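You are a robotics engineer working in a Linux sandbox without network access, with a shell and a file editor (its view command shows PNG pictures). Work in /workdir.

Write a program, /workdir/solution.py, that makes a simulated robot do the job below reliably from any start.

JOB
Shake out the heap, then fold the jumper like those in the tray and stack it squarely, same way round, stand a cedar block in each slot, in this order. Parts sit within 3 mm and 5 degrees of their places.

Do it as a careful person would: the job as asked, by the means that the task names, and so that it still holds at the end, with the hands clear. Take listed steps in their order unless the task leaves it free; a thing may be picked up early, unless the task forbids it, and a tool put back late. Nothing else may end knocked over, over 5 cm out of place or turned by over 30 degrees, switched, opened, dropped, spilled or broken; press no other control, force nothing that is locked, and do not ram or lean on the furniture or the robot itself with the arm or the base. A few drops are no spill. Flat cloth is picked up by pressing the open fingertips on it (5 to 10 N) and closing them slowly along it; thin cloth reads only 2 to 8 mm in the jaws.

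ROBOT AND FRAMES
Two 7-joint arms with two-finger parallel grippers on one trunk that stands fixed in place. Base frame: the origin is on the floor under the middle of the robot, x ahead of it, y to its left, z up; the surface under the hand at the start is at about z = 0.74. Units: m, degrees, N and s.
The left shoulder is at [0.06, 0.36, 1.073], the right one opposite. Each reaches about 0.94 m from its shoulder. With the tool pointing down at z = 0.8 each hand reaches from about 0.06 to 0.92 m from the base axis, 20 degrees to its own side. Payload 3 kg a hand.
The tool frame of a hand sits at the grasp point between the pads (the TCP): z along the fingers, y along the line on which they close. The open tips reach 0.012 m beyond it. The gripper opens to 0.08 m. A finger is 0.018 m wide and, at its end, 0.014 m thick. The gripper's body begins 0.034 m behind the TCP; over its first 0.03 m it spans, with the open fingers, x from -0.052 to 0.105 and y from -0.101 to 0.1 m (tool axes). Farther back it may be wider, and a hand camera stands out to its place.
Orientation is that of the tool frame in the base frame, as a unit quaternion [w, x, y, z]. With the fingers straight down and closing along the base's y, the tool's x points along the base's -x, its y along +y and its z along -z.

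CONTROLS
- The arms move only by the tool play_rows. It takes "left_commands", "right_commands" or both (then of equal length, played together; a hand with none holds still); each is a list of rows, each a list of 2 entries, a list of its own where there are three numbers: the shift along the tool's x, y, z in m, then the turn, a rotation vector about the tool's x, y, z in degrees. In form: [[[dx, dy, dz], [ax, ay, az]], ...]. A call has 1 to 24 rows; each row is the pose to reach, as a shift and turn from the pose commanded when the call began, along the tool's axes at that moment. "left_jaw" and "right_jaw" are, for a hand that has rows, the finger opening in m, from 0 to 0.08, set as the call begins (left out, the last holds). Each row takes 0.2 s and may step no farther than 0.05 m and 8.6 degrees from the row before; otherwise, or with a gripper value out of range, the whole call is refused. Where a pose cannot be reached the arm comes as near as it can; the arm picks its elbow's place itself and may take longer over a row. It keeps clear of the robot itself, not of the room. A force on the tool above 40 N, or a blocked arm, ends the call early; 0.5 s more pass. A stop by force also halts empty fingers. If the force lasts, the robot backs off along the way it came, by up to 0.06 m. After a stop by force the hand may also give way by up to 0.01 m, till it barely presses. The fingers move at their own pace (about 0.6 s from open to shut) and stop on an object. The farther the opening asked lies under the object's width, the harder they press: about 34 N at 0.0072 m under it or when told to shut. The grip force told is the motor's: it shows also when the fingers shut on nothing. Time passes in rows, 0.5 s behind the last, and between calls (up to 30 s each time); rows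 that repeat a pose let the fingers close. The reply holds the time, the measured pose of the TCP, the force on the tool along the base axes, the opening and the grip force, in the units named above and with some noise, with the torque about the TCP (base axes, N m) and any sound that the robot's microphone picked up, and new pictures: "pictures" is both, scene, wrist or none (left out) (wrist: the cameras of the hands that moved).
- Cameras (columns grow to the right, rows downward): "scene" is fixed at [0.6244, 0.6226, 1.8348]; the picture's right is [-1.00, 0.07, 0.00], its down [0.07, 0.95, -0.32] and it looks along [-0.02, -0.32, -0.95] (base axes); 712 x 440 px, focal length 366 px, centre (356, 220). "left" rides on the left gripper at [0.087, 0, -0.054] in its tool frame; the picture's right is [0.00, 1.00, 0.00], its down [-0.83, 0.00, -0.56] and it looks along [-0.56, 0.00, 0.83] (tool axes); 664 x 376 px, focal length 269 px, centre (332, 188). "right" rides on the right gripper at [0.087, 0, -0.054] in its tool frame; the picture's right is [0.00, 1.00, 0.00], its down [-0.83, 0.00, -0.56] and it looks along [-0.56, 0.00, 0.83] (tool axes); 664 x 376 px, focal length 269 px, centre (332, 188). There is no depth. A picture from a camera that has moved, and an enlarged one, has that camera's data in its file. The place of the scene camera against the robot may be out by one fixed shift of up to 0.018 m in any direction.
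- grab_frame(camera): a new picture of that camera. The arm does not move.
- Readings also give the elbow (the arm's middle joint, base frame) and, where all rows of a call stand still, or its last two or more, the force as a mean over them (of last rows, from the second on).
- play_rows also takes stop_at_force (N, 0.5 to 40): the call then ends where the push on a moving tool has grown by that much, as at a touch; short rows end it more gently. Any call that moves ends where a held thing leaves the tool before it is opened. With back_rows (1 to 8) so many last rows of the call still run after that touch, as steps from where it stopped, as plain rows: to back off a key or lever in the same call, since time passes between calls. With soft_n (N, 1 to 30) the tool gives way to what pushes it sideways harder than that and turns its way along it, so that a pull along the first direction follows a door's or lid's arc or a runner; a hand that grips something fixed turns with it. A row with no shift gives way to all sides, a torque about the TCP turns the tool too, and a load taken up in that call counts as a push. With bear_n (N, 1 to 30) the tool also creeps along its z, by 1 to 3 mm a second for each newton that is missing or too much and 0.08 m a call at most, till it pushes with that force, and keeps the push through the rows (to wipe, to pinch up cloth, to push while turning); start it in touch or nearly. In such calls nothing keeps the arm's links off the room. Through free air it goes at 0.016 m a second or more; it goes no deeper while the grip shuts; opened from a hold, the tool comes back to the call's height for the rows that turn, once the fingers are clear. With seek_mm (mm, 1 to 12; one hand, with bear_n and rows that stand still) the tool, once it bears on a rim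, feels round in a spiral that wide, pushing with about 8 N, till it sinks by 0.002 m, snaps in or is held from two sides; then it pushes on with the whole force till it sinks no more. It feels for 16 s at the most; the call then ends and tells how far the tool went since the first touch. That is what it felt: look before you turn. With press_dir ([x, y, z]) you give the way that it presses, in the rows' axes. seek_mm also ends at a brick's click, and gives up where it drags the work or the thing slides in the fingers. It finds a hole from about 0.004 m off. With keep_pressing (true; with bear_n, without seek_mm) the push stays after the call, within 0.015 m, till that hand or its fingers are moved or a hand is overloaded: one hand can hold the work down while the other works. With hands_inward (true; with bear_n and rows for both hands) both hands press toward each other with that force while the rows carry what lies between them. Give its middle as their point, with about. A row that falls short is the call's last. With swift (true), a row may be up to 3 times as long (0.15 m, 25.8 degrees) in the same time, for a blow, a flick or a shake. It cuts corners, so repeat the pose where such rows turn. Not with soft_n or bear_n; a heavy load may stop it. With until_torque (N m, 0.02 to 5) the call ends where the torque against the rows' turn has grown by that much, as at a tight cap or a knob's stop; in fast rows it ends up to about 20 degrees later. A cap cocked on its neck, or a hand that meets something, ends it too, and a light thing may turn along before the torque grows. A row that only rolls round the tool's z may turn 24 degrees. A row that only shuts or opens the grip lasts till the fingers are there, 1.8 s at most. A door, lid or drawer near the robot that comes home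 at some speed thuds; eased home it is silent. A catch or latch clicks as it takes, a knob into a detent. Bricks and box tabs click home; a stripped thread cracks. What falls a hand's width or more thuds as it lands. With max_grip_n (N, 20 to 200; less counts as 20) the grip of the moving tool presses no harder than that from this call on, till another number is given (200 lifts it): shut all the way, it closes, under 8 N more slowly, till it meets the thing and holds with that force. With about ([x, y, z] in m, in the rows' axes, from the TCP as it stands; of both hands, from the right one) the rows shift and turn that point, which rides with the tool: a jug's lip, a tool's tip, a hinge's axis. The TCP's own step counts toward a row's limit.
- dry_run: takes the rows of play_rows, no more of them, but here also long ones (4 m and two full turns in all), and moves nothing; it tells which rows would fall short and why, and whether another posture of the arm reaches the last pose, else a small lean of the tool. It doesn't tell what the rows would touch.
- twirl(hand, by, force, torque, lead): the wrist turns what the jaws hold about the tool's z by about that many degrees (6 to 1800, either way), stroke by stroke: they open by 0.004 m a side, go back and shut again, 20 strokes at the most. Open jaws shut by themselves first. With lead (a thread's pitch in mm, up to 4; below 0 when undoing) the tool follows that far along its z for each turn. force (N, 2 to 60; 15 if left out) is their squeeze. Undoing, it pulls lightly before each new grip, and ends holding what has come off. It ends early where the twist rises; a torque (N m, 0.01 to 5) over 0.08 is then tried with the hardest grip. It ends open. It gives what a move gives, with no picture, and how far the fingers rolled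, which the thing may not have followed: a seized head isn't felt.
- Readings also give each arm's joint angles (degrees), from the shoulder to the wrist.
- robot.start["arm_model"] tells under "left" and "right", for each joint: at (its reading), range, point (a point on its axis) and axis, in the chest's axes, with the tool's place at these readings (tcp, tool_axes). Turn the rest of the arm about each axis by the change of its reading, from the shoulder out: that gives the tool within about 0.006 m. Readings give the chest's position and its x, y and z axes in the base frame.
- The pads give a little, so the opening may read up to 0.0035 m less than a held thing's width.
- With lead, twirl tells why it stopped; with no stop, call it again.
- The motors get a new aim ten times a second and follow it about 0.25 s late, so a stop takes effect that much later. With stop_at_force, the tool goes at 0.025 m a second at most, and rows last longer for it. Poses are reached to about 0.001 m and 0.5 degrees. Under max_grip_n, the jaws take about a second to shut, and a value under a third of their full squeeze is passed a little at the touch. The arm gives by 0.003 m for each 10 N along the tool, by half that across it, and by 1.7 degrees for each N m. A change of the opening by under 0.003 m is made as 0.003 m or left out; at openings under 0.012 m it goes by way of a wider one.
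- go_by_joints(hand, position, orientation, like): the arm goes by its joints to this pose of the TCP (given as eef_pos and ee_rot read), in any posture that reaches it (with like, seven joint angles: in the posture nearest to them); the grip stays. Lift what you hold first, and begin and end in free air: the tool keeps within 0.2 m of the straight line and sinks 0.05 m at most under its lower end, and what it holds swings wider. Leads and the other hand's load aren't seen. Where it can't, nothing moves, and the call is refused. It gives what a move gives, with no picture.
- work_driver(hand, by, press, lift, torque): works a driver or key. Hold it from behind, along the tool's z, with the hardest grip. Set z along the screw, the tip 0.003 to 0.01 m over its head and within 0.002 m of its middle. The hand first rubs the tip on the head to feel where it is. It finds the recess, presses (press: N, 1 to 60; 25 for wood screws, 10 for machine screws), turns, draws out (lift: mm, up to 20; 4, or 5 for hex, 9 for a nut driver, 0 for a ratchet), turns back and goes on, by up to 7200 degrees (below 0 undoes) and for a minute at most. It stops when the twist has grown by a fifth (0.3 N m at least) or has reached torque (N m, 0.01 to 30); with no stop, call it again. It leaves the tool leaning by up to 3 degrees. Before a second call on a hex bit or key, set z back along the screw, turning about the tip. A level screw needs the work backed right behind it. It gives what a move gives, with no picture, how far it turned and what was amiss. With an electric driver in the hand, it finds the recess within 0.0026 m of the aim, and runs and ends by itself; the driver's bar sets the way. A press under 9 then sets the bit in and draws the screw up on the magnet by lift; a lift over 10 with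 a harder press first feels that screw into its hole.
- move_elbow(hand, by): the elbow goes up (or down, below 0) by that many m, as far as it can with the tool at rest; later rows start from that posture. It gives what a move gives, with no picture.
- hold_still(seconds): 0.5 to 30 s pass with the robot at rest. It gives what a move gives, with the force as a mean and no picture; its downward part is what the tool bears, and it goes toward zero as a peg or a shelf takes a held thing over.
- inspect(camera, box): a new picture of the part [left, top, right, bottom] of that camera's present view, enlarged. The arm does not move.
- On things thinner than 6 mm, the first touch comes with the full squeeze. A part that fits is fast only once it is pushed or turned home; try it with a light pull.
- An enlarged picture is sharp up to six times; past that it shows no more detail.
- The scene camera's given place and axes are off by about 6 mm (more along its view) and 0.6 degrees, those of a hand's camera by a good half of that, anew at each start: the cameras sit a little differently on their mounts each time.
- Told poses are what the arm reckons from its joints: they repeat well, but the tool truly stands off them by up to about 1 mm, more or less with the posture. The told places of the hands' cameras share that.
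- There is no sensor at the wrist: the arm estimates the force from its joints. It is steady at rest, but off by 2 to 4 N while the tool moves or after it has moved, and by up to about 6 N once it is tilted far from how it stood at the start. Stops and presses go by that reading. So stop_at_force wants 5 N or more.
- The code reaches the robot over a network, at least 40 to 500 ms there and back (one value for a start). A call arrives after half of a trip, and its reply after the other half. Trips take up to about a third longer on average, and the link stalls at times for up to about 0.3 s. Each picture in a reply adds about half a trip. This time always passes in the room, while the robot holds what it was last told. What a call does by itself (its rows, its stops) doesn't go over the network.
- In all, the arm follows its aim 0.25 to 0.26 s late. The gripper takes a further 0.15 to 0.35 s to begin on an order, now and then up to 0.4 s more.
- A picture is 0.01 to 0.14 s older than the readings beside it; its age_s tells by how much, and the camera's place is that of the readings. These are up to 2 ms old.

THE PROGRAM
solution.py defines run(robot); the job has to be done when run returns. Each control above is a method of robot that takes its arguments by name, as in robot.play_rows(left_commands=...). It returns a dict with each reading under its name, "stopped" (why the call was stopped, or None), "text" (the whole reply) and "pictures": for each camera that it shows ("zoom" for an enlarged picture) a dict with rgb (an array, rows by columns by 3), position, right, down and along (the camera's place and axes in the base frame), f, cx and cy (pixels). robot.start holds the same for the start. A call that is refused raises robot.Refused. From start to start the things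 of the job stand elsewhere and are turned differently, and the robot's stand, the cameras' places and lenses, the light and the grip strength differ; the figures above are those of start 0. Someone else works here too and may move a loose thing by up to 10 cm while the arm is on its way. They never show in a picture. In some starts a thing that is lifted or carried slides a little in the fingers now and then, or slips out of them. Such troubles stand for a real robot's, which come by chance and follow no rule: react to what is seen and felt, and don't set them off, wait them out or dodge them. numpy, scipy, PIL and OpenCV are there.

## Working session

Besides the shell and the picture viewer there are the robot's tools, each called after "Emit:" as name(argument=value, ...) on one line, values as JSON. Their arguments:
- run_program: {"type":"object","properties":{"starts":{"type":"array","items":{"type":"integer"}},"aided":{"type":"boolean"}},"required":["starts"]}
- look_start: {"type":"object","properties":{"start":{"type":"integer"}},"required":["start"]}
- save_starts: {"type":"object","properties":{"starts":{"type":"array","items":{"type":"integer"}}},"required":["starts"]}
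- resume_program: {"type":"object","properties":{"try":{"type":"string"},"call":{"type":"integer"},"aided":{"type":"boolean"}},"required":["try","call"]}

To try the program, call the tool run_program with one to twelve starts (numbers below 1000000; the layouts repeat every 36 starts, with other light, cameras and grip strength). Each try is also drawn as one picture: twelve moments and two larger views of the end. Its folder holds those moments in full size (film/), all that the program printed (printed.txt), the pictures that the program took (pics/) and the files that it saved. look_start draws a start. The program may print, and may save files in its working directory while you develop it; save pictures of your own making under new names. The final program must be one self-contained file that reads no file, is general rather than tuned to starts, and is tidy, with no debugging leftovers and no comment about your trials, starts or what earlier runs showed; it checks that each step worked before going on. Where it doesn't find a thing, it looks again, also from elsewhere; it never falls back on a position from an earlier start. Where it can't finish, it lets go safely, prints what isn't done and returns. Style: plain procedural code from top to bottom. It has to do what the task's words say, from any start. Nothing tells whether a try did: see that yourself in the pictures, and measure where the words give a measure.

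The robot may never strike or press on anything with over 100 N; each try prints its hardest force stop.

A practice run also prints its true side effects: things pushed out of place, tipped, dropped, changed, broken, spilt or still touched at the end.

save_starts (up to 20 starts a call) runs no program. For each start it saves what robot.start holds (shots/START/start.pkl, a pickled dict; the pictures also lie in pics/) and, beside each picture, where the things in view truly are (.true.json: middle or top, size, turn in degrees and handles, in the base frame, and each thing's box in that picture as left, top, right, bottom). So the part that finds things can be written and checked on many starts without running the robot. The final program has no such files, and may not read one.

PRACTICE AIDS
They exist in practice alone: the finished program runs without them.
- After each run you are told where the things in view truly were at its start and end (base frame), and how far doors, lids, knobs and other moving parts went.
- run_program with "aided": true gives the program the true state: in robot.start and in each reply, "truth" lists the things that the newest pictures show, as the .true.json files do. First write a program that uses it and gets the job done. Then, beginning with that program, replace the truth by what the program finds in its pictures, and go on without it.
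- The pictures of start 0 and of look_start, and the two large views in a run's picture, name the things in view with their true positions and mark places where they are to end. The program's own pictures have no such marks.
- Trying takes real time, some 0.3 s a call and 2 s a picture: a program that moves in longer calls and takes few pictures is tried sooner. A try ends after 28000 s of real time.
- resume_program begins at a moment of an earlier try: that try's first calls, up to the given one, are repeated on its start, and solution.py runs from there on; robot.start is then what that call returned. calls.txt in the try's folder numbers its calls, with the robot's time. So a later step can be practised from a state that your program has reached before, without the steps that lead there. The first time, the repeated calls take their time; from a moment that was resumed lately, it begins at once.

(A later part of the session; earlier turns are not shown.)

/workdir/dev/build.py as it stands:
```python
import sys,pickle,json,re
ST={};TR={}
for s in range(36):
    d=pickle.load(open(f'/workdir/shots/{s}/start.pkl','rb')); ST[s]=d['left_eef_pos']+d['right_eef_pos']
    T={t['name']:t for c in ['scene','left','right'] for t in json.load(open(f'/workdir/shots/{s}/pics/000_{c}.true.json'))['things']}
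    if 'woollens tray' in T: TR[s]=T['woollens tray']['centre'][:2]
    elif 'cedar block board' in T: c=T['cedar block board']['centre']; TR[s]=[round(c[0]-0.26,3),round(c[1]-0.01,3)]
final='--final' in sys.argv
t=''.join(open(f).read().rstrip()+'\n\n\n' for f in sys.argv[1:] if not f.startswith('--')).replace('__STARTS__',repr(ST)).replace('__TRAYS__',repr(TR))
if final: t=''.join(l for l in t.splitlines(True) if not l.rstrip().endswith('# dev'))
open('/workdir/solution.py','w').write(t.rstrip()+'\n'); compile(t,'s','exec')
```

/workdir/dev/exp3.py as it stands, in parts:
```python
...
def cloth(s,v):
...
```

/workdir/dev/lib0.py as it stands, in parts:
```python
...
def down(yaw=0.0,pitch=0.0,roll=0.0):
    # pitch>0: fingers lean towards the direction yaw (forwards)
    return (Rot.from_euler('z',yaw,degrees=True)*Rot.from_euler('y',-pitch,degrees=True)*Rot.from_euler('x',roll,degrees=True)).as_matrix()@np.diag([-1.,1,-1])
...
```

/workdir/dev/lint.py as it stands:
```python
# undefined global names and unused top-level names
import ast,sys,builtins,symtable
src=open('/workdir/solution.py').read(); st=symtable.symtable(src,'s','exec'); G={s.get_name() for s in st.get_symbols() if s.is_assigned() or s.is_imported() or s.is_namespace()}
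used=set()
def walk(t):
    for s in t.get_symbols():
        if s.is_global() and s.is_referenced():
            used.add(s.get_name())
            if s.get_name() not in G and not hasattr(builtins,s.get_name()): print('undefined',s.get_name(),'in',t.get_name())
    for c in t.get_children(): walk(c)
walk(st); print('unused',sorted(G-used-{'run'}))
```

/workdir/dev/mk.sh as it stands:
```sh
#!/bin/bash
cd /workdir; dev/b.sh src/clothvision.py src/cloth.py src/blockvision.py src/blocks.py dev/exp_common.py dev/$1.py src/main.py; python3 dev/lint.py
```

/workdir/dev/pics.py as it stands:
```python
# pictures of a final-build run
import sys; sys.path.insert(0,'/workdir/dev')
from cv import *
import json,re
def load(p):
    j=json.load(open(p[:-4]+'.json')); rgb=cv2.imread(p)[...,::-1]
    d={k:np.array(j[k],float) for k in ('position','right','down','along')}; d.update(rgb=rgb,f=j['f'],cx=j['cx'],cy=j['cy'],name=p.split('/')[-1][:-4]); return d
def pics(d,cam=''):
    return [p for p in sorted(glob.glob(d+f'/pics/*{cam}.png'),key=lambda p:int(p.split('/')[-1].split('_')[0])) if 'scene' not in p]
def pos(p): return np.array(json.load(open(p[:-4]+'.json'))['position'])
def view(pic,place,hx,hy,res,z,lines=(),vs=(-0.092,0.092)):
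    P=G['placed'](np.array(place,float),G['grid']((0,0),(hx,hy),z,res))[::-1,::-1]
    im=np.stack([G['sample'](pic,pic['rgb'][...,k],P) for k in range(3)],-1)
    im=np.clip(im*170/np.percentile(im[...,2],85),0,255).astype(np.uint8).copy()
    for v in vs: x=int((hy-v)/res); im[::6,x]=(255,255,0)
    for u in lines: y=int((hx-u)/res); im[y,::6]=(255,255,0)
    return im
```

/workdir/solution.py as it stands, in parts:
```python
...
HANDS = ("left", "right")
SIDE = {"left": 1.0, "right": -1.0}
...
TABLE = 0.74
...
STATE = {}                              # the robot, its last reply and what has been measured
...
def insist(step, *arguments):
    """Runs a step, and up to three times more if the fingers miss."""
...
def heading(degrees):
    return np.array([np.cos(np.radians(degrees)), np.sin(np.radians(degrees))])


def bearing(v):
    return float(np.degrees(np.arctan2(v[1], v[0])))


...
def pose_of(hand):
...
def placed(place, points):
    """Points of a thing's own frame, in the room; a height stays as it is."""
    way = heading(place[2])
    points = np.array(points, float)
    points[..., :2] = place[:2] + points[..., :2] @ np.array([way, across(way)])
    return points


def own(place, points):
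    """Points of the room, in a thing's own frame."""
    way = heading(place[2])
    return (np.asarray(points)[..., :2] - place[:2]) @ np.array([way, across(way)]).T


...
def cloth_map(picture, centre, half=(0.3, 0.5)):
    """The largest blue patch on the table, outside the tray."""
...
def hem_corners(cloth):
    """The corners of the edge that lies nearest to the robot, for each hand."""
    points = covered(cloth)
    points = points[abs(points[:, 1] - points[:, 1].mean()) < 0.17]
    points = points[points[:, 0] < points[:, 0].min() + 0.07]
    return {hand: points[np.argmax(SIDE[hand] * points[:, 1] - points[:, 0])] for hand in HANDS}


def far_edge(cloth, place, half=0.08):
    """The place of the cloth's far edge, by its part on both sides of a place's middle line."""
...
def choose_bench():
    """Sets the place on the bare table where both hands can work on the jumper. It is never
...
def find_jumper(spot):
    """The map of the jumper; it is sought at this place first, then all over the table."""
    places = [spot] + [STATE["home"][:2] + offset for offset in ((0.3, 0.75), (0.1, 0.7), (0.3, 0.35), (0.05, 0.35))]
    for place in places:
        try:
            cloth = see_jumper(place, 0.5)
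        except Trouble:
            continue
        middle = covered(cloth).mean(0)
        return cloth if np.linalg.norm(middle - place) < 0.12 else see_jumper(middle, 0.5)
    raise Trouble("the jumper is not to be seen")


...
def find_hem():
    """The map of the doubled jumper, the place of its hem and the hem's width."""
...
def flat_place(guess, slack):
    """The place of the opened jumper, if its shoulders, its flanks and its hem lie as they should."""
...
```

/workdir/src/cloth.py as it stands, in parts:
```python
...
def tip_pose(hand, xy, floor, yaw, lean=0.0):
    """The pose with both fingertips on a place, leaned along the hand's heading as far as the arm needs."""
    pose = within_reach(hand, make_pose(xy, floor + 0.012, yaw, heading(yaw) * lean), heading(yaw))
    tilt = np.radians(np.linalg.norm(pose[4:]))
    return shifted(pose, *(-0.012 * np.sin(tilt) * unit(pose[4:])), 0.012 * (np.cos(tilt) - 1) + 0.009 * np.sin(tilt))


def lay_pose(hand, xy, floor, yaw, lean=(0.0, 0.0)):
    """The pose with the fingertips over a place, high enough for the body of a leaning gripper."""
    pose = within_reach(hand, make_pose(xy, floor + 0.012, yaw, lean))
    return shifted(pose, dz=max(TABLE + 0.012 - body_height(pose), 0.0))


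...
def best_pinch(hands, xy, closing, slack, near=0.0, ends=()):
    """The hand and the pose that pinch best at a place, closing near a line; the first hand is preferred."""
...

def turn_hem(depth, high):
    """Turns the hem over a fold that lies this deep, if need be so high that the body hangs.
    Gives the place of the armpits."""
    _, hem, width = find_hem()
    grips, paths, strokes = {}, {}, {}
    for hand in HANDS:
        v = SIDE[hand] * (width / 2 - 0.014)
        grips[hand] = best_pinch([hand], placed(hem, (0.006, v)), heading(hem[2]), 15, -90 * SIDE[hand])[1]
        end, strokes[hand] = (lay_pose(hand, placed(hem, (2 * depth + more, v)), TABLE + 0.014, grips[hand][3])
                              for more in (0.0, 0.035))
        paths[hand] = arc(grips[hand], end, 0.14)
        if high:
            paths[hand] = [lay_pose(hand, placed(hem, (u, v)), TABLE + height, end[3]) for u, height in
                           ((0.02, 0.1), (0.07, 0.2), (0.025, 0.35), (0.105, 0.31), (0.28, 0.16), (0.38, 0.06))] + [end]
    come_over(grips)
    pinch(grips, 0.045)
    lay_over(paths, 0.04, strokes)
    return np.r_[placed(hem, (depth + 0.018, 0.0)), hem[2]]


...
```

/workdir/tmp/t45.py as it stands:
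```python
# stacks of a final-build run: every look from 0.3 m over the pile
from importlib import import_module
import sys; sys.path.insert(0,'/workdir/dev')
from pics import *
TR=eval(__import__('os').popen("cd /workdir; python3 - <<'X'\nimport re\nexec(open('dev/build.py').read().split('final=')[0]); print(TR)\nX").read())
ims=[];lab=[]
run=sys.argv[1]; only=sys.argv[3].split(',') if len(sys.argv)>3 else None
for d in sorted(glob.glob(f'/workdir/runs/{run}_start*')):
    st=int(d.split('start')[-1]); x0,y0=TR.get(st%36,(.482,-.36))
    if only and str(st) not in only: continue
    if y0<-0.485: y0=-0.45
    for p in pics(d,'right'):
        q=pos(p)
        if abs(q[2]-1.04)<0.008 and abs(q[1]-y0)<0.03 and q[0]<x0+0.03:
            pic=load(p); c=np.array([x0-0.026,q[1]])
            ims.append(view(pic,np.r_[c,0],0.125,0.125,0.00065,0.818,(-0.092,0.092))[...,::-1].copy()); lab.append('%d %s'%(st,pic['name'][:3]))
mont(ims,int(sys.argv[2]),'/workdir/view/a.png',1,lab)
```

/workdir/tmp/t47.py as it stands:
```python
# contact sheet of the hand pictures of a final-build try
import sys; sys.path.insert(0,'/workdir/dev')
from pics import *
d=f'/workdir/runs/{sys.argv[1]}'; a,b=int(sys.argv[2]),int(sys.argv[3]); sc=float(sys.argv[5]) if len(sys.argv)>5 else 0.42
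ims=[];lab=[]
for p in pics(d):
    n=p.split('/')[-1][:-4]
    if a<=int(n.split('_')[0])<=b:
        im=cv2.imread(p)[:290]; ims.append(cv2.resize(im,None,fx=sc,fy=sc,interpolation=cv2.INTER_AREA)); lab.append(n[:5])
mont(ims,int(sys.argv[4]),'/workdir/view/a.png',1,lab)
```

```bash
cd /workdir; cp -r src tmp/src_021; python3 - <<'X'
s=open('src/cloth.py').read()
old='''        grips[hand] = best_pinch([hand], placed(hem, (0.006, v)), heading(hem[2]), 15, -90 * SIDE[hand])[1]
        end, strokes[hand] = (lay_pose(hand, placed(hem, (2 * depth + more, v)), TABLE + 0.014, grips[hand][3])
'''
new='''        grips[hand], yaw = hem_grip(hand, hem, v)
        end, strokes[hand] = (lay_pose(hand, placed(hem, (2 * depth + more, v)), TABLE + 0.014, yaw)
'''
assert old in s
s=s.replace(old,new)
s=s.replace('''def turn_hem(depth, high):''','''def hem_grip(hand, hem, v):
    """The pinch at a corner of the hem, and the yaw at which to lay it down. Close to the shoulder
    the jaws shut aslant, or the wrist would lean into the other's way."""
    side = SIDE[hand]
    grip = best_pinch([hand], placed(hem, (0.006, v)), heading(hem[2]), 15, -90 * side)[1]
    if side * grip[5] < 28:
        return grip, grip[3]
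    return tip_pose(hand, placed(hem, (0.008, v - 0.005 * side)), TABLE, hem[2] - 45 * side), hem[2] - 105 * side


def turn_hem(depth, high):''')
open('src/cloth.py','w').write(s)
X
dev/b.sh src/clothvision.py src/cloth.py src/blockvision.py src/blocks.py src/main.py --final; python3 dev/lint.py; diff tmp/final_021.py solution.py; cp solution.py tmp/final_023.py; grep -n "^def find_tray" -B45 -A32 solution.py
```

```text
unused []
972a973,982
> def hem_grip(hand, hem, v):
>     """The pinch at a corner of the hem, and the yaw at which to lay it down. Close to the shoulder
>     the jaws shut aslant, or the wrist would lean into the other's way."""
>     side = SIDE[hand]
>     grip = best_pinch([hand], placed(hem, (0.006, v)), heading(hem[2]), 15, -90 * side)[1]
>     if side * grip[5] < 28:
>         return grip, grip[3]
>     return tip_pose(hand, placed(hem, (0.008, v - 0.005 * side)), TABLE, hem[2] - 45 * side), hem[2] - 105 * side
> 
> 
980,981c990,991
<         grips[hand] = best_pinch([hand], placed(hem, (0.006, v)), heading(hem[2]), 15, -90 * SIDE[hand])[1]
<         end, strokes[hand] = (lay_pose(hand, placed(hem, (2 * depth + more, v)), TABLE + 0.014, grips[hand][3])
---
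>         grips[hand], yaw = hem_grip(hand, hem, v)
>         end, strokes[hand] = (lay_pose(hand, placed(hem, (2 * depth + more, v)), TABLE + 0.014, yaw)
454-    def misfit(values):
455-        errors = []
456-        for picture, (pixels, ways, fall) in zip(pictures, edges):
457-            model = project(corrected(picture, values[3:] * scale), placed(values, points))
458-            errors.append(((model - pixels) * ways).sum(1)[fall > 80.0])
459-        return np.concatenate(errors + [0.5 * values[3:], 1e-3 * (values[:3] - place)])
460-
461-    for span, tolerance in ((0.012, 3.0), (0.008, 1.5), (0.005, 0.7), (0.004, 0.4)):
462-        edges = [find_edges(corrected(picture, values[3:] * scale), image, placed(values, points),
463-                            placed([0, 0, values[2]], normals), span) for picture, image in zip(pictures, images)]
464-        values = least_squares(misfit, values, loss="cauchy", f_scale=tolerance,
465-                               x_scale=[0.003] * 2 + [1.0] * 7, max_nfev=12).x
466-    return values[:3], values[3:] * scale, int((abs(misfit(values)[:-9]) < 1.0).sum())
467-
468-
469-def blue_patches(picture, centre, half, z):
470-    """The blue patches at this height, the largest first: their points and the share of table around."""
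471-    points = grid(centre, half, z, CELL)
472-    labels, count = ndimage.label(ndimage.binary_opening(sample(picture, is_blue(picture), points) > 0.5))
473-    green = sample(picture, is_green(picture), points)
474-    sizes = np.bincount(labels.ravel())[1:] * CELL ** 2
475-    patches = []
476-    for k in np.argsort(-sizes)[:(sizes > 0.003).sum()]:
477-        gap = ndimage.distance_transform_edt(labels != k + 1) * CELL
478-        patches.append((points[labels == k + 1][:, :2], green[(gap > 0.008) & (gap < 0.018)].mean()))
479-    return patches
480-
481-
482-def box_around(points, turn=0.0):
483-    """The place and the size of the smallest rectangle round the points, turned near the given turn."""
484-    angle = cv2.minAreaRect((1000 * points).astype(np.float32))[2]
485-    place = np.array([0.0, 0.0, turn + wrap(angle - turn, 90.0)])
486-    low, high = np.percentile(own(place, points), [0.2, 99.8], axis=0)
487-    return np.r_[placed(place, (low + high) / 2), place[2]], high - low + CELL
488-
489-
490-def pile_in(picture, centre, half):
491-    """The place of a blue square that lies on wood, or None."""
492-    for points, green in blue_patches(picture, centre, half, PILE_TOP - 0.008):
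493-        place, size = box_around(points)
494-        if green < 0.4 and (abs(size - 0.2) < 0.05).all() and len(points) * CELL ** 2 > 0.7 * size.prod():
495-            return place
496-    return None
497-
498-
499:def find_tray():
500-    """Finds the tray by its pile, and by the tray's edges how the right camera sits on its mount."""
501-    for spot in ((0.45, -0.36), (0.45, -0.05), (0.45, -0.65), (0.55, 0.2)):
502-        pile = pile_in(look("right", spot, 0.55), spot, (0.3, 0.5))
503-        if pile is None:
504-            continue
505-        pictures = [look("right", pile[:2] + [0.02, 0.0], 0.45)]
506-        pile = pile_in(pictures[0], pile, (0.25, 0.25))
507-        if pile is None:
508-            continue
509-        tray, _, support = fit_tray(pictures, np.r_[placed(pile, (0.025, 0.0)), pile[2]])
510-        if support > 60:
511-            pictures += [look("right", placed(tray, (0.135, 0.0)), 0.22, yaw) for yaw in (-70.0, 90.0)]
512-            STATE["tray"], STATE["mount"]["right"], _ = fit_tray(pictures, tray, calibrate=True)
513-            bar = placed(tray, [[x, y, TRAY_TOP] for x in (0.112, 0.154) for y in np.linspace(-0.1, 0.1, 20)])
514-            STATE["wood"] = np.median([sample(picture, redness(picture), bar) for picture in pictures])
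515-            return
516-    raise Trouble("the tray is not to be seen")
517-
518-
519-def check_tray():
520-    """Looks at the tray again; gives the picture and the place of the pile in it."""
521-    for height in (0.42, 0.55):
522-        picture = look("right", STATE["tray"][:2], height)
523-        pile = pile_in(picture, STATE["tray"], (0.3, 0.3))
524-        guesses = [STATE["tray"]] + ([] if pile is None else [np.r_[placed(pile, (0.025, 0.0)), pile[2]]])
525-        tray, _, support = max((fit_tray([picture], guess) for guess in guesses), key=lambda fit: fit[2])
526-        if support > 60:
527-            STATE["tray"] = tray
528-            return picture, pile
529-    raise Trouble("the tray is no longer to be seen")
530-
531-
```

```bash
cd /workdir; python3 dev/dry.py 34 15 0 | grep -v "collar"; cat >> solution.py <<'X'


def run(robot):
    STATE.update(robot=robot, reply=robot.start, misses=0, yaw=dict.fromkeys(HANDS, 0.0),
                 mount={hand: np.zeros(6) for hand in HANDS})
    STATE["home"] = STATE["tray"] = np.array([0.432, -0.16, 0.0])
    choose_bench()
    cloth, hem, width = find_hem()
    depth = own(hem, far_edge(cloth, hem))[0]
    print("hem", hem, depth, hem_grip("left", hem, width / 2 - 0.014))
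    try:
        armpits = insist(turn_hem, depth, True)
        print("turned", STATE["reply"]["t"], STATE["misses"])
        for side in (1.0, -1.0):
            insist(swing_sleeve, armpits, side, 1.0)
        print("flat", flat_place(np.r_[placed(armpits, (-0.136, 0.0)), armpits[2]], 0), STATE["reply"]["t"])
    except Trouble as trouble:
        print("trouble", trouble, STATE["reply"]["t"], pose_of("left"), pose_of("right"), STATE["reply"]["text"])
X
python3 -c "import ast;ast.parse(open('solution.py').read())"
```

```text
== 34 0.432 -0.16
   728 calls; 
== 15 0.432 -0.26
   728 calls; 
== 0 0.432 -0.06
   728 calls; 
```

Emit:
resume_program(try="022_start286", call=140)

```text
start 286: the program ran to its end; ended at 431 s after 31 calls; force stops 0; side effects: none; picture: runs/023_start286/film.png
truly, at the start (base frame, m): blue jumper middle [0.794, 0.602, 0.766], its own corners (two of the hem, then the upper outer ends) [[0.795, 0.509, 0.742], [0.712, 0.701, 0.744], [0.786, 0.655, 0.744], [0.848, 0.608, 0.741]], the middle of its top edge [0.734, 0.583, 0.742], 19% lying open; cedar block middle [0.66, -0.116, 0.773], turned -90.0 degrees; cedar block middle [0.724, -0.116, 0.773], turned -90.0 degrees; cedar block middle [0.682, -0.18, 0.773], turned -116.0 degrees; cedar block middle [0.724, -0.184, 0.773], turned -90.0 degrees; cedar block board middle [0.692, -0.15, 0.746], turned -90.0 degrees; woollens tray middle [0.432, -0.16, 0.755], turned -90.0 degrees; folded jumper middle [0.406, -0.158, 0.786], turned -89.0 degrees; folded jumper middle [0.403, -0.159, 0.761], turned -91.0 degrees; towel middle [0.762, -0.512, 0.76], its own corners [[0.815, -0.598, 0.741], [0.81, -0.5, 0.741], [0.722, -0.444, 0.741], [0.695, -0.515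, 0.741]], 17% lying open
truly, at the end (base frame, m): blue jumper middle [0.565, 0.288, 0.745], its own corners (two of the hem, then the upper outer ends) [[0.595, 0.573, 0.744], [0.706, 0.068, 0.746], [0.46, 0.11, 0.746], [0.425, 0.424, 0.741]], the middle of its top edge [0.391, 0.262, 0.742], 88% lying open; cedar block middle [0.66, -0.116, 0.773], turned -90.0 degrees; cedar block middle [0.724, -0.116, 0.773], turned -90.0 degrees; cedar block middle [0.682, -0.18, 0.773], turned -116.0 degrees; cedar block middle [0.724, -0.184, 0.773], turned -90.0 degrees; folded jumper middle [0.406, -0.158, 0.786], turned -89.0 degrees; folded jumper middle [0.403, -0.159, 0.761], turned -91.0 degrees; woollens tray middle [0.432, -0.16, 0.755], turned -90.0 degrees
hem [0.266      0.264      5.52754015] 0.22168919011587668 (array([  0.26849437,   0.36598719,   0.7549074 , -39.47245985,
       -23.54387219,  19.38907121]), np.float64(-99.47245984834382))
turned 381.0 0
flat [0.3873802  0.26268574 7.2373542 ] 431.2
```

```bash
cd /workdir; cp tmp/final_023.py solution.py; ls runs/023_start286/pics; python3 tmp/t47.py 023_start286 0 999 3 0.8; tail -32 runs/023_start286/calls.txt | tr '\n' ';'
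```

```text
177_left.json
177_left.png
178_left.json
178_left.png
179_left.json
179_left.png
193_left.json
193_left.png
202_left.json
202_left.png
211_left.json
211_left.png
140 355.1 s play_rows;141 356.4 s play_rows;142 357.8 s play_rows;143 360.5 s go_by_joints;144 362.9 s go_by_joints;145 364.4 s play_rows;146 365.9 s play_rows;147 367.9 s play_rows;148 372.1 s play_rows;149 376.6 s play_rows;150 378.6 s play_rows;151 379.5 s play_rows;152 381.0 s play_rows;153 382.1 s play_rows;154 385.8 s go_by_joints;155 390.0 s play_rows;156 393.3 s go_by_joints;157 395.3 s play_rows;158 396.9 s play_rows;159 398.6 s play_rows;160 402.2 s play_rows;161 403.4 s play_rows;162 404.9 s play_rows;163 408.2 s play_rows;164 411.3 s go_by_joints;165 412.9 s play_rows;166 414.4 s play_rows;167 416.6 s play_rows;168 420.7 s play_rows;169 426.5 s play_rows;170 427.8 s play_rows;171 431.2 s play_rows;
```

View /workdir/view/a.png

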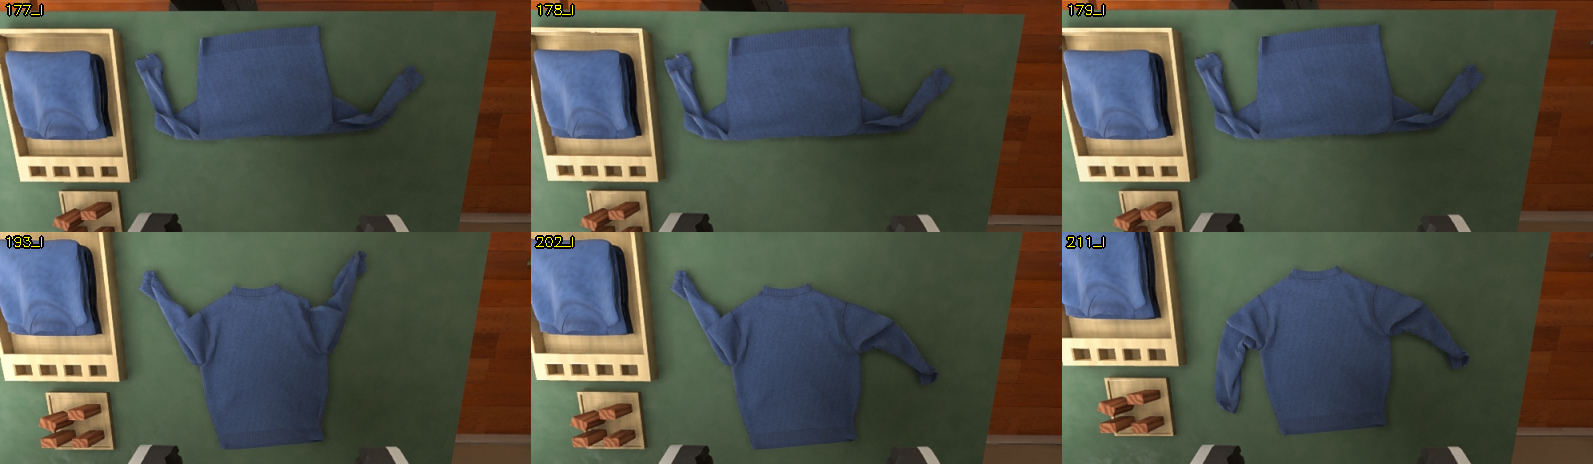

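```bash
cd /workdir; cp tmp/final_023.py solution.py; cat >> solution.py <<'X'


LAST_ROUND = 0.0


def shake_out(spot, again):
    cloth, hem, width = find_hem()
    depth = own(hem, far_edge(cloth, hem))[0]
    print("hem", hem, depth, hem_grip("left", hem, width / 2 - 0.014))
    armpits = insist(turn_hem, depth, False)
    print("turned", STATE["reply"]["t"], STATE["misses"])
    for side in (1.0, -1.0):
        insist(swing_sleeve, armpits, side, 1.0)
    place = flat_place(np.r_[placed(armpits, (-0.136, 0.0)), armpits[2]], 3)
    print("flat", place, STATE["reply"]["t"])
    return place
X
python3 -c "import ast;ast.parse(open('solution.py').read())"
```

```text
(no output)
```

Emit:
resume_program(try="022_start286", call=140)

```text
start 286: the program ran to its end; ended at 763 s after 184 calls; force stops 0; side effects: none; picture: runs/024_start286/film.png
truly, at the start (base frame, m): blue jumper middle [0.794, 0.602, 0.766], its own corners (two of the hem, then the upper outer ends) [[0.795, 0.509, 0.742], [0.712, 0.701, 0.744], [0.786, 0.655, 0.744], [0.848, 0.608, 0.741]], the middle of its top edge [0.734, 0.583, 0.742], 19% lying open; cedar block middle [0.66, -0.116, 0.773], turned -90.0 degrees; cedar block middle [0.724, -0.116, 0.773], turned -90.0 degrees; cedar block middle [0.682, -0.18, 0.773], turned -116.0 degrees; cedar block middle [0.724, -0.184, 0.773], turned -90.0 degrees; cedar block board middle [0.692, -0.15, 0.746], turned -90.0 degrees; woollens tray middle [0.432, -0.16, 0.755], turned -90.0 degrees; folded jumper middle [0.406, -0.158, 0.786], turned -89.0 degrees; folded jumper middle [0.403, -0.159, 0.761], turned -91.0 degrees; towel middle [0.762, -0.512, 0.76], its own corners [[0.815, -0.598, 0.741],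 [0.81, -0.5, 0.741], [0.722, -0.444, 0.741], [0.695, -0.515, 0.741]], 17% lying open
truly, at the end (base frame, m): blue jumper middle [0.387, -0.164, 0.813], its own corners (two of the hem, then the upper outer ends) [[0.453, -0.173, 0.814], [0.466, -0.173, 0.816], [0.432, -0.189, 0.808], [0.42, -0.112, 0.807]], the middle of its top edge [0.477, -0.17, 0.818], 23% lying open; cedar block middle [0.568, -0.132, 0.773], turned -89.0 degrees; cedar block middle [0.568, -0.186, 0.773], turned -89.0 degrees; cedar block middle [0.567, -0.24, 0.773], turned -90.0 degrees; cedar block middle [0.568, -0.079, 0.773], turned -89.0 degrees; folded jumper middle [0.406, -0.158, 0.786], turned -89.0 degrees; folded jumper middle [0.403, -0.159, 0.761], turned -91.0 degrees; woollens tray middle [0.432, -0.16, 0.755], turned -90.0 degrees
hem [0.2660287  0.26542826 5.06942013] 0.22156917836972995 (array([  0.2693466 ,   0.36730026,   0.7549074 , -39.93057987,
       -23.388092  ,  19.57669923]), np.float64(-99.9305798673875))
turned 394.4 0
flat [0.38340172 0.26191037 7.50143147] 443.4
```

```bash
cd /workdir; cp tmp/final_023.py solution.py; python3 tmp/t45.py 024 3; python3 - <<'X'
import cv2,glob,numpy as np
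a=cv2.imread('/workdir/view/a.png'); f=cv2.imread('/workdir/runs/024_start286/film.png')[600:]
a=cv2.resize(a,None,fx=400/a.shape[0],fy=400/a.shape[0])[:,:420]
cv2.imwrite('/workdir/view/b.png',np.hstack([a[:f.shape[0]],f[:a.shape[0]]]))
X
cat runs/024_start286/printed.txt; python3 dev/lint.py; for l in 0 3 15 21 34; do python3 dev/dry.py $l | grep -v collar; done; grep -n -i -E "truth|open\(|pickle|imwrite|debug|trial|start [0-9]" solution.py; diff tmp/final_021.py solution.py | grep -c '^[<>]'; grep -n "except Trouble as trouble" -A1 solution.py | head -4
```

```text
hem [0.2660287  0.26542826 5.06942013] 0.22156917836972995 (array([  0.2693466 ,   0.36730026,   0.7549074 , -39.93057987,
       -23.388092  ,  19.57669923]), np.float64(-99.9305798673875))
turned 394.4 0
flat [0.38340172 0.26191037 7.50143147] 443.4
unused []
== 0 0.432 -0.06
   728 calls; 
== 3 0.432 -0.36
   728 calls; 
== 15 0.432 -0.26
   728 calls; 
== 21 0.382 -0.71
   544 calls; 
== 34 0.432 -0.16
   728 calls; 
14
38:    except Trouble as trouble:
39-        return False
--
1051:        except Trouble as trouble:
```

View /workdir/view/b.png

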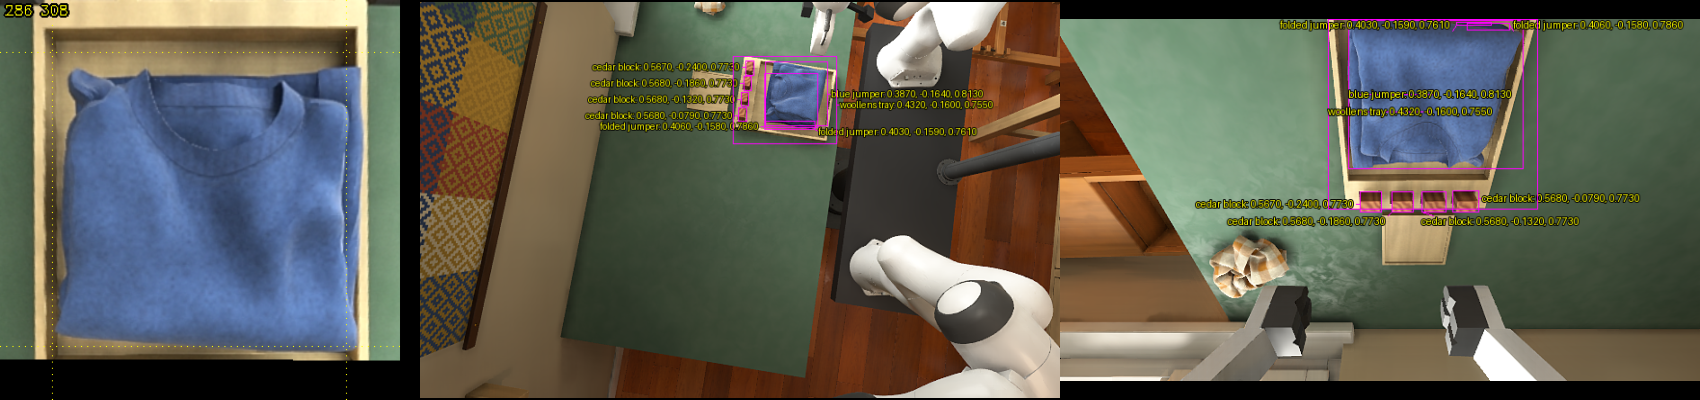

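```bash
cd /workdir; python3 - <<'X'
s=open('solution.py').read()
old='''    except Trouble as trouble:
        return False'''
assert s.count(old)==1
open('solution.py','w').write(s.replace(old,'''    except Trouble:
        return False'''))
X
cp solution.py tmp/final_025.py; python3 dev/lint.py; python3 dev/dry.py 34 21 | grep -v collar
cat > tmp/t64.py <<'X'
import sys,glob,os; sys.path.insert(0,'/workdir/dev')
from pics import load,pics,pos
import numpy as np
G={}; exec(open('solution.py').read(),G); globals().update({k:v for k,v in G.items() if not k.startswith('__')})
TR=eval(os.popen("cd /workdir; python3 - <<'Y'\nimport re\nexec(open('dev/build.py').read().split('final=')[0]); print(TR)\nY").read())
for d in sorted(glob.glob('runs/022_start*')):
    st=int(d.split('start')[-1]); STATE['tray']=STATE['home']=np.r_[TR.get(st%36,(.482,-.36)),0.]; choose_bench(); b=STATE['bench']; out=[]
    for p in pics(d,'left'):
        q=pos(p)
        if abs(q[2]-1.24)>0.01 or abs(q[1]-b[1])>0.008 or abs(q[0]-b[0]+0.05)>0.012: continue
        try: c=hem_corners(cloth_map(load(p),b-[0.05,0]))
        except Trouble: continue
        along=c['left']-c['right']; hem=np.r_[(c['left']+c['right'])/2,bearing(along)-90]; w=np.linalg.norm(along)
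        if 0.2<w<0.31 and abs(hem[2])<25:
            out.append(int(max(SIDE[h]*best_pinch([h],placed(hem,(0.006,SIDE[h]*(w/2-0.014))),heading(hem[2]),15,-90*SIDE[h])[1][5] for h in HANDS)))
    print(st,'lean toward the other hand (new grip from 28):',out)
X
python3 tmp/t64.py; diff tmp/final_021.py solution.py; tail -8 solution.py
```

```text
unused []
== 34 0.432 -0.16
   728 calls; 
== 21 0.382 -0.71
   544 calls; 
255 lean toward the other hand (new grip from 28): [0, 8, 5]
256 lean toward the other hand (new grip from 28): [0, 0, 13, 8]
258 lean toward the other hand (new grip from 28): [0, 0]
259 lean toward the other hand (new grip from 28): [0, 0, 25, 22]
261 lean toward the other hand (new grip from 28): [0, 0]
264 lean toward the other hand (new grip from 28): [0, 0, 0, 0]
270 lean toward the other hand (new grip from 28): []
271 lean toward the other hand (new grip from 28): [0, 0]
273 lean toward the other hand (new grip from 28): []
275 lean toward the other hand (new grip from 28): [0, 0]
283 lean toward the other hand (new grip from 28): [0, 0]
286 lean toward the other hand (new grip from 28): [42, 40, 37, 36, 41, 39, 0, 0, 0, 0, 0, 0, 0, 0]
38c38
<     except Trouble as trouble:
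---
>     except Trouble:
972a973,982
> def hem_grip(hand, hem, v):
>     """The pinch at a corner of the hem, and the yaw at which to lay it down. Close to the shoulder
>     the jaws shut aslant, or the wrist would lean into the other's way."""
>     side = SIDE[hand]
>     grip = best_pinch([hand], placed(hem, (0.006, v)), heading(hem[2]), 15, -90 * side)[1]
>     if side * grip[5] < 28:
>         return grip, grip[3]
>     return tip_pose(hand, placed(hem, (0.008, v - 0.005 * side)), TABLE, hem[2] - 45 * side), hem[2] - 105 * side
> 
> 
980,981c990,991
<         grips[hand] = best_pinch([hand], placed(hem, (0.006, v)), heading(hem[2]), 15, -90 * SIDE[hand])[1]
<         end, strokes[hand] = (lay_pose(hand, placed(hem, (2 * depth + more, v)), TABLE + 0.014, grips[hand][3])
---
>         grips[hand], yaw = hem_grip(hand, hem, v)
>         end, strokes[hand] = (lay_pose(hand, placed(hem, (2 * depth + more, v)), TABLE + 0.014, yaw)
    try:
        for fault in fold_and_stack():
            print("Not done neatly: the jumper is stacked, but %s." % fault)
        left = "standing the blocks"
        stand_blocks()
    except Trouble as trouble:
        print("Not done: %s; %s." % (left, trouble))
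    clear_away()
```

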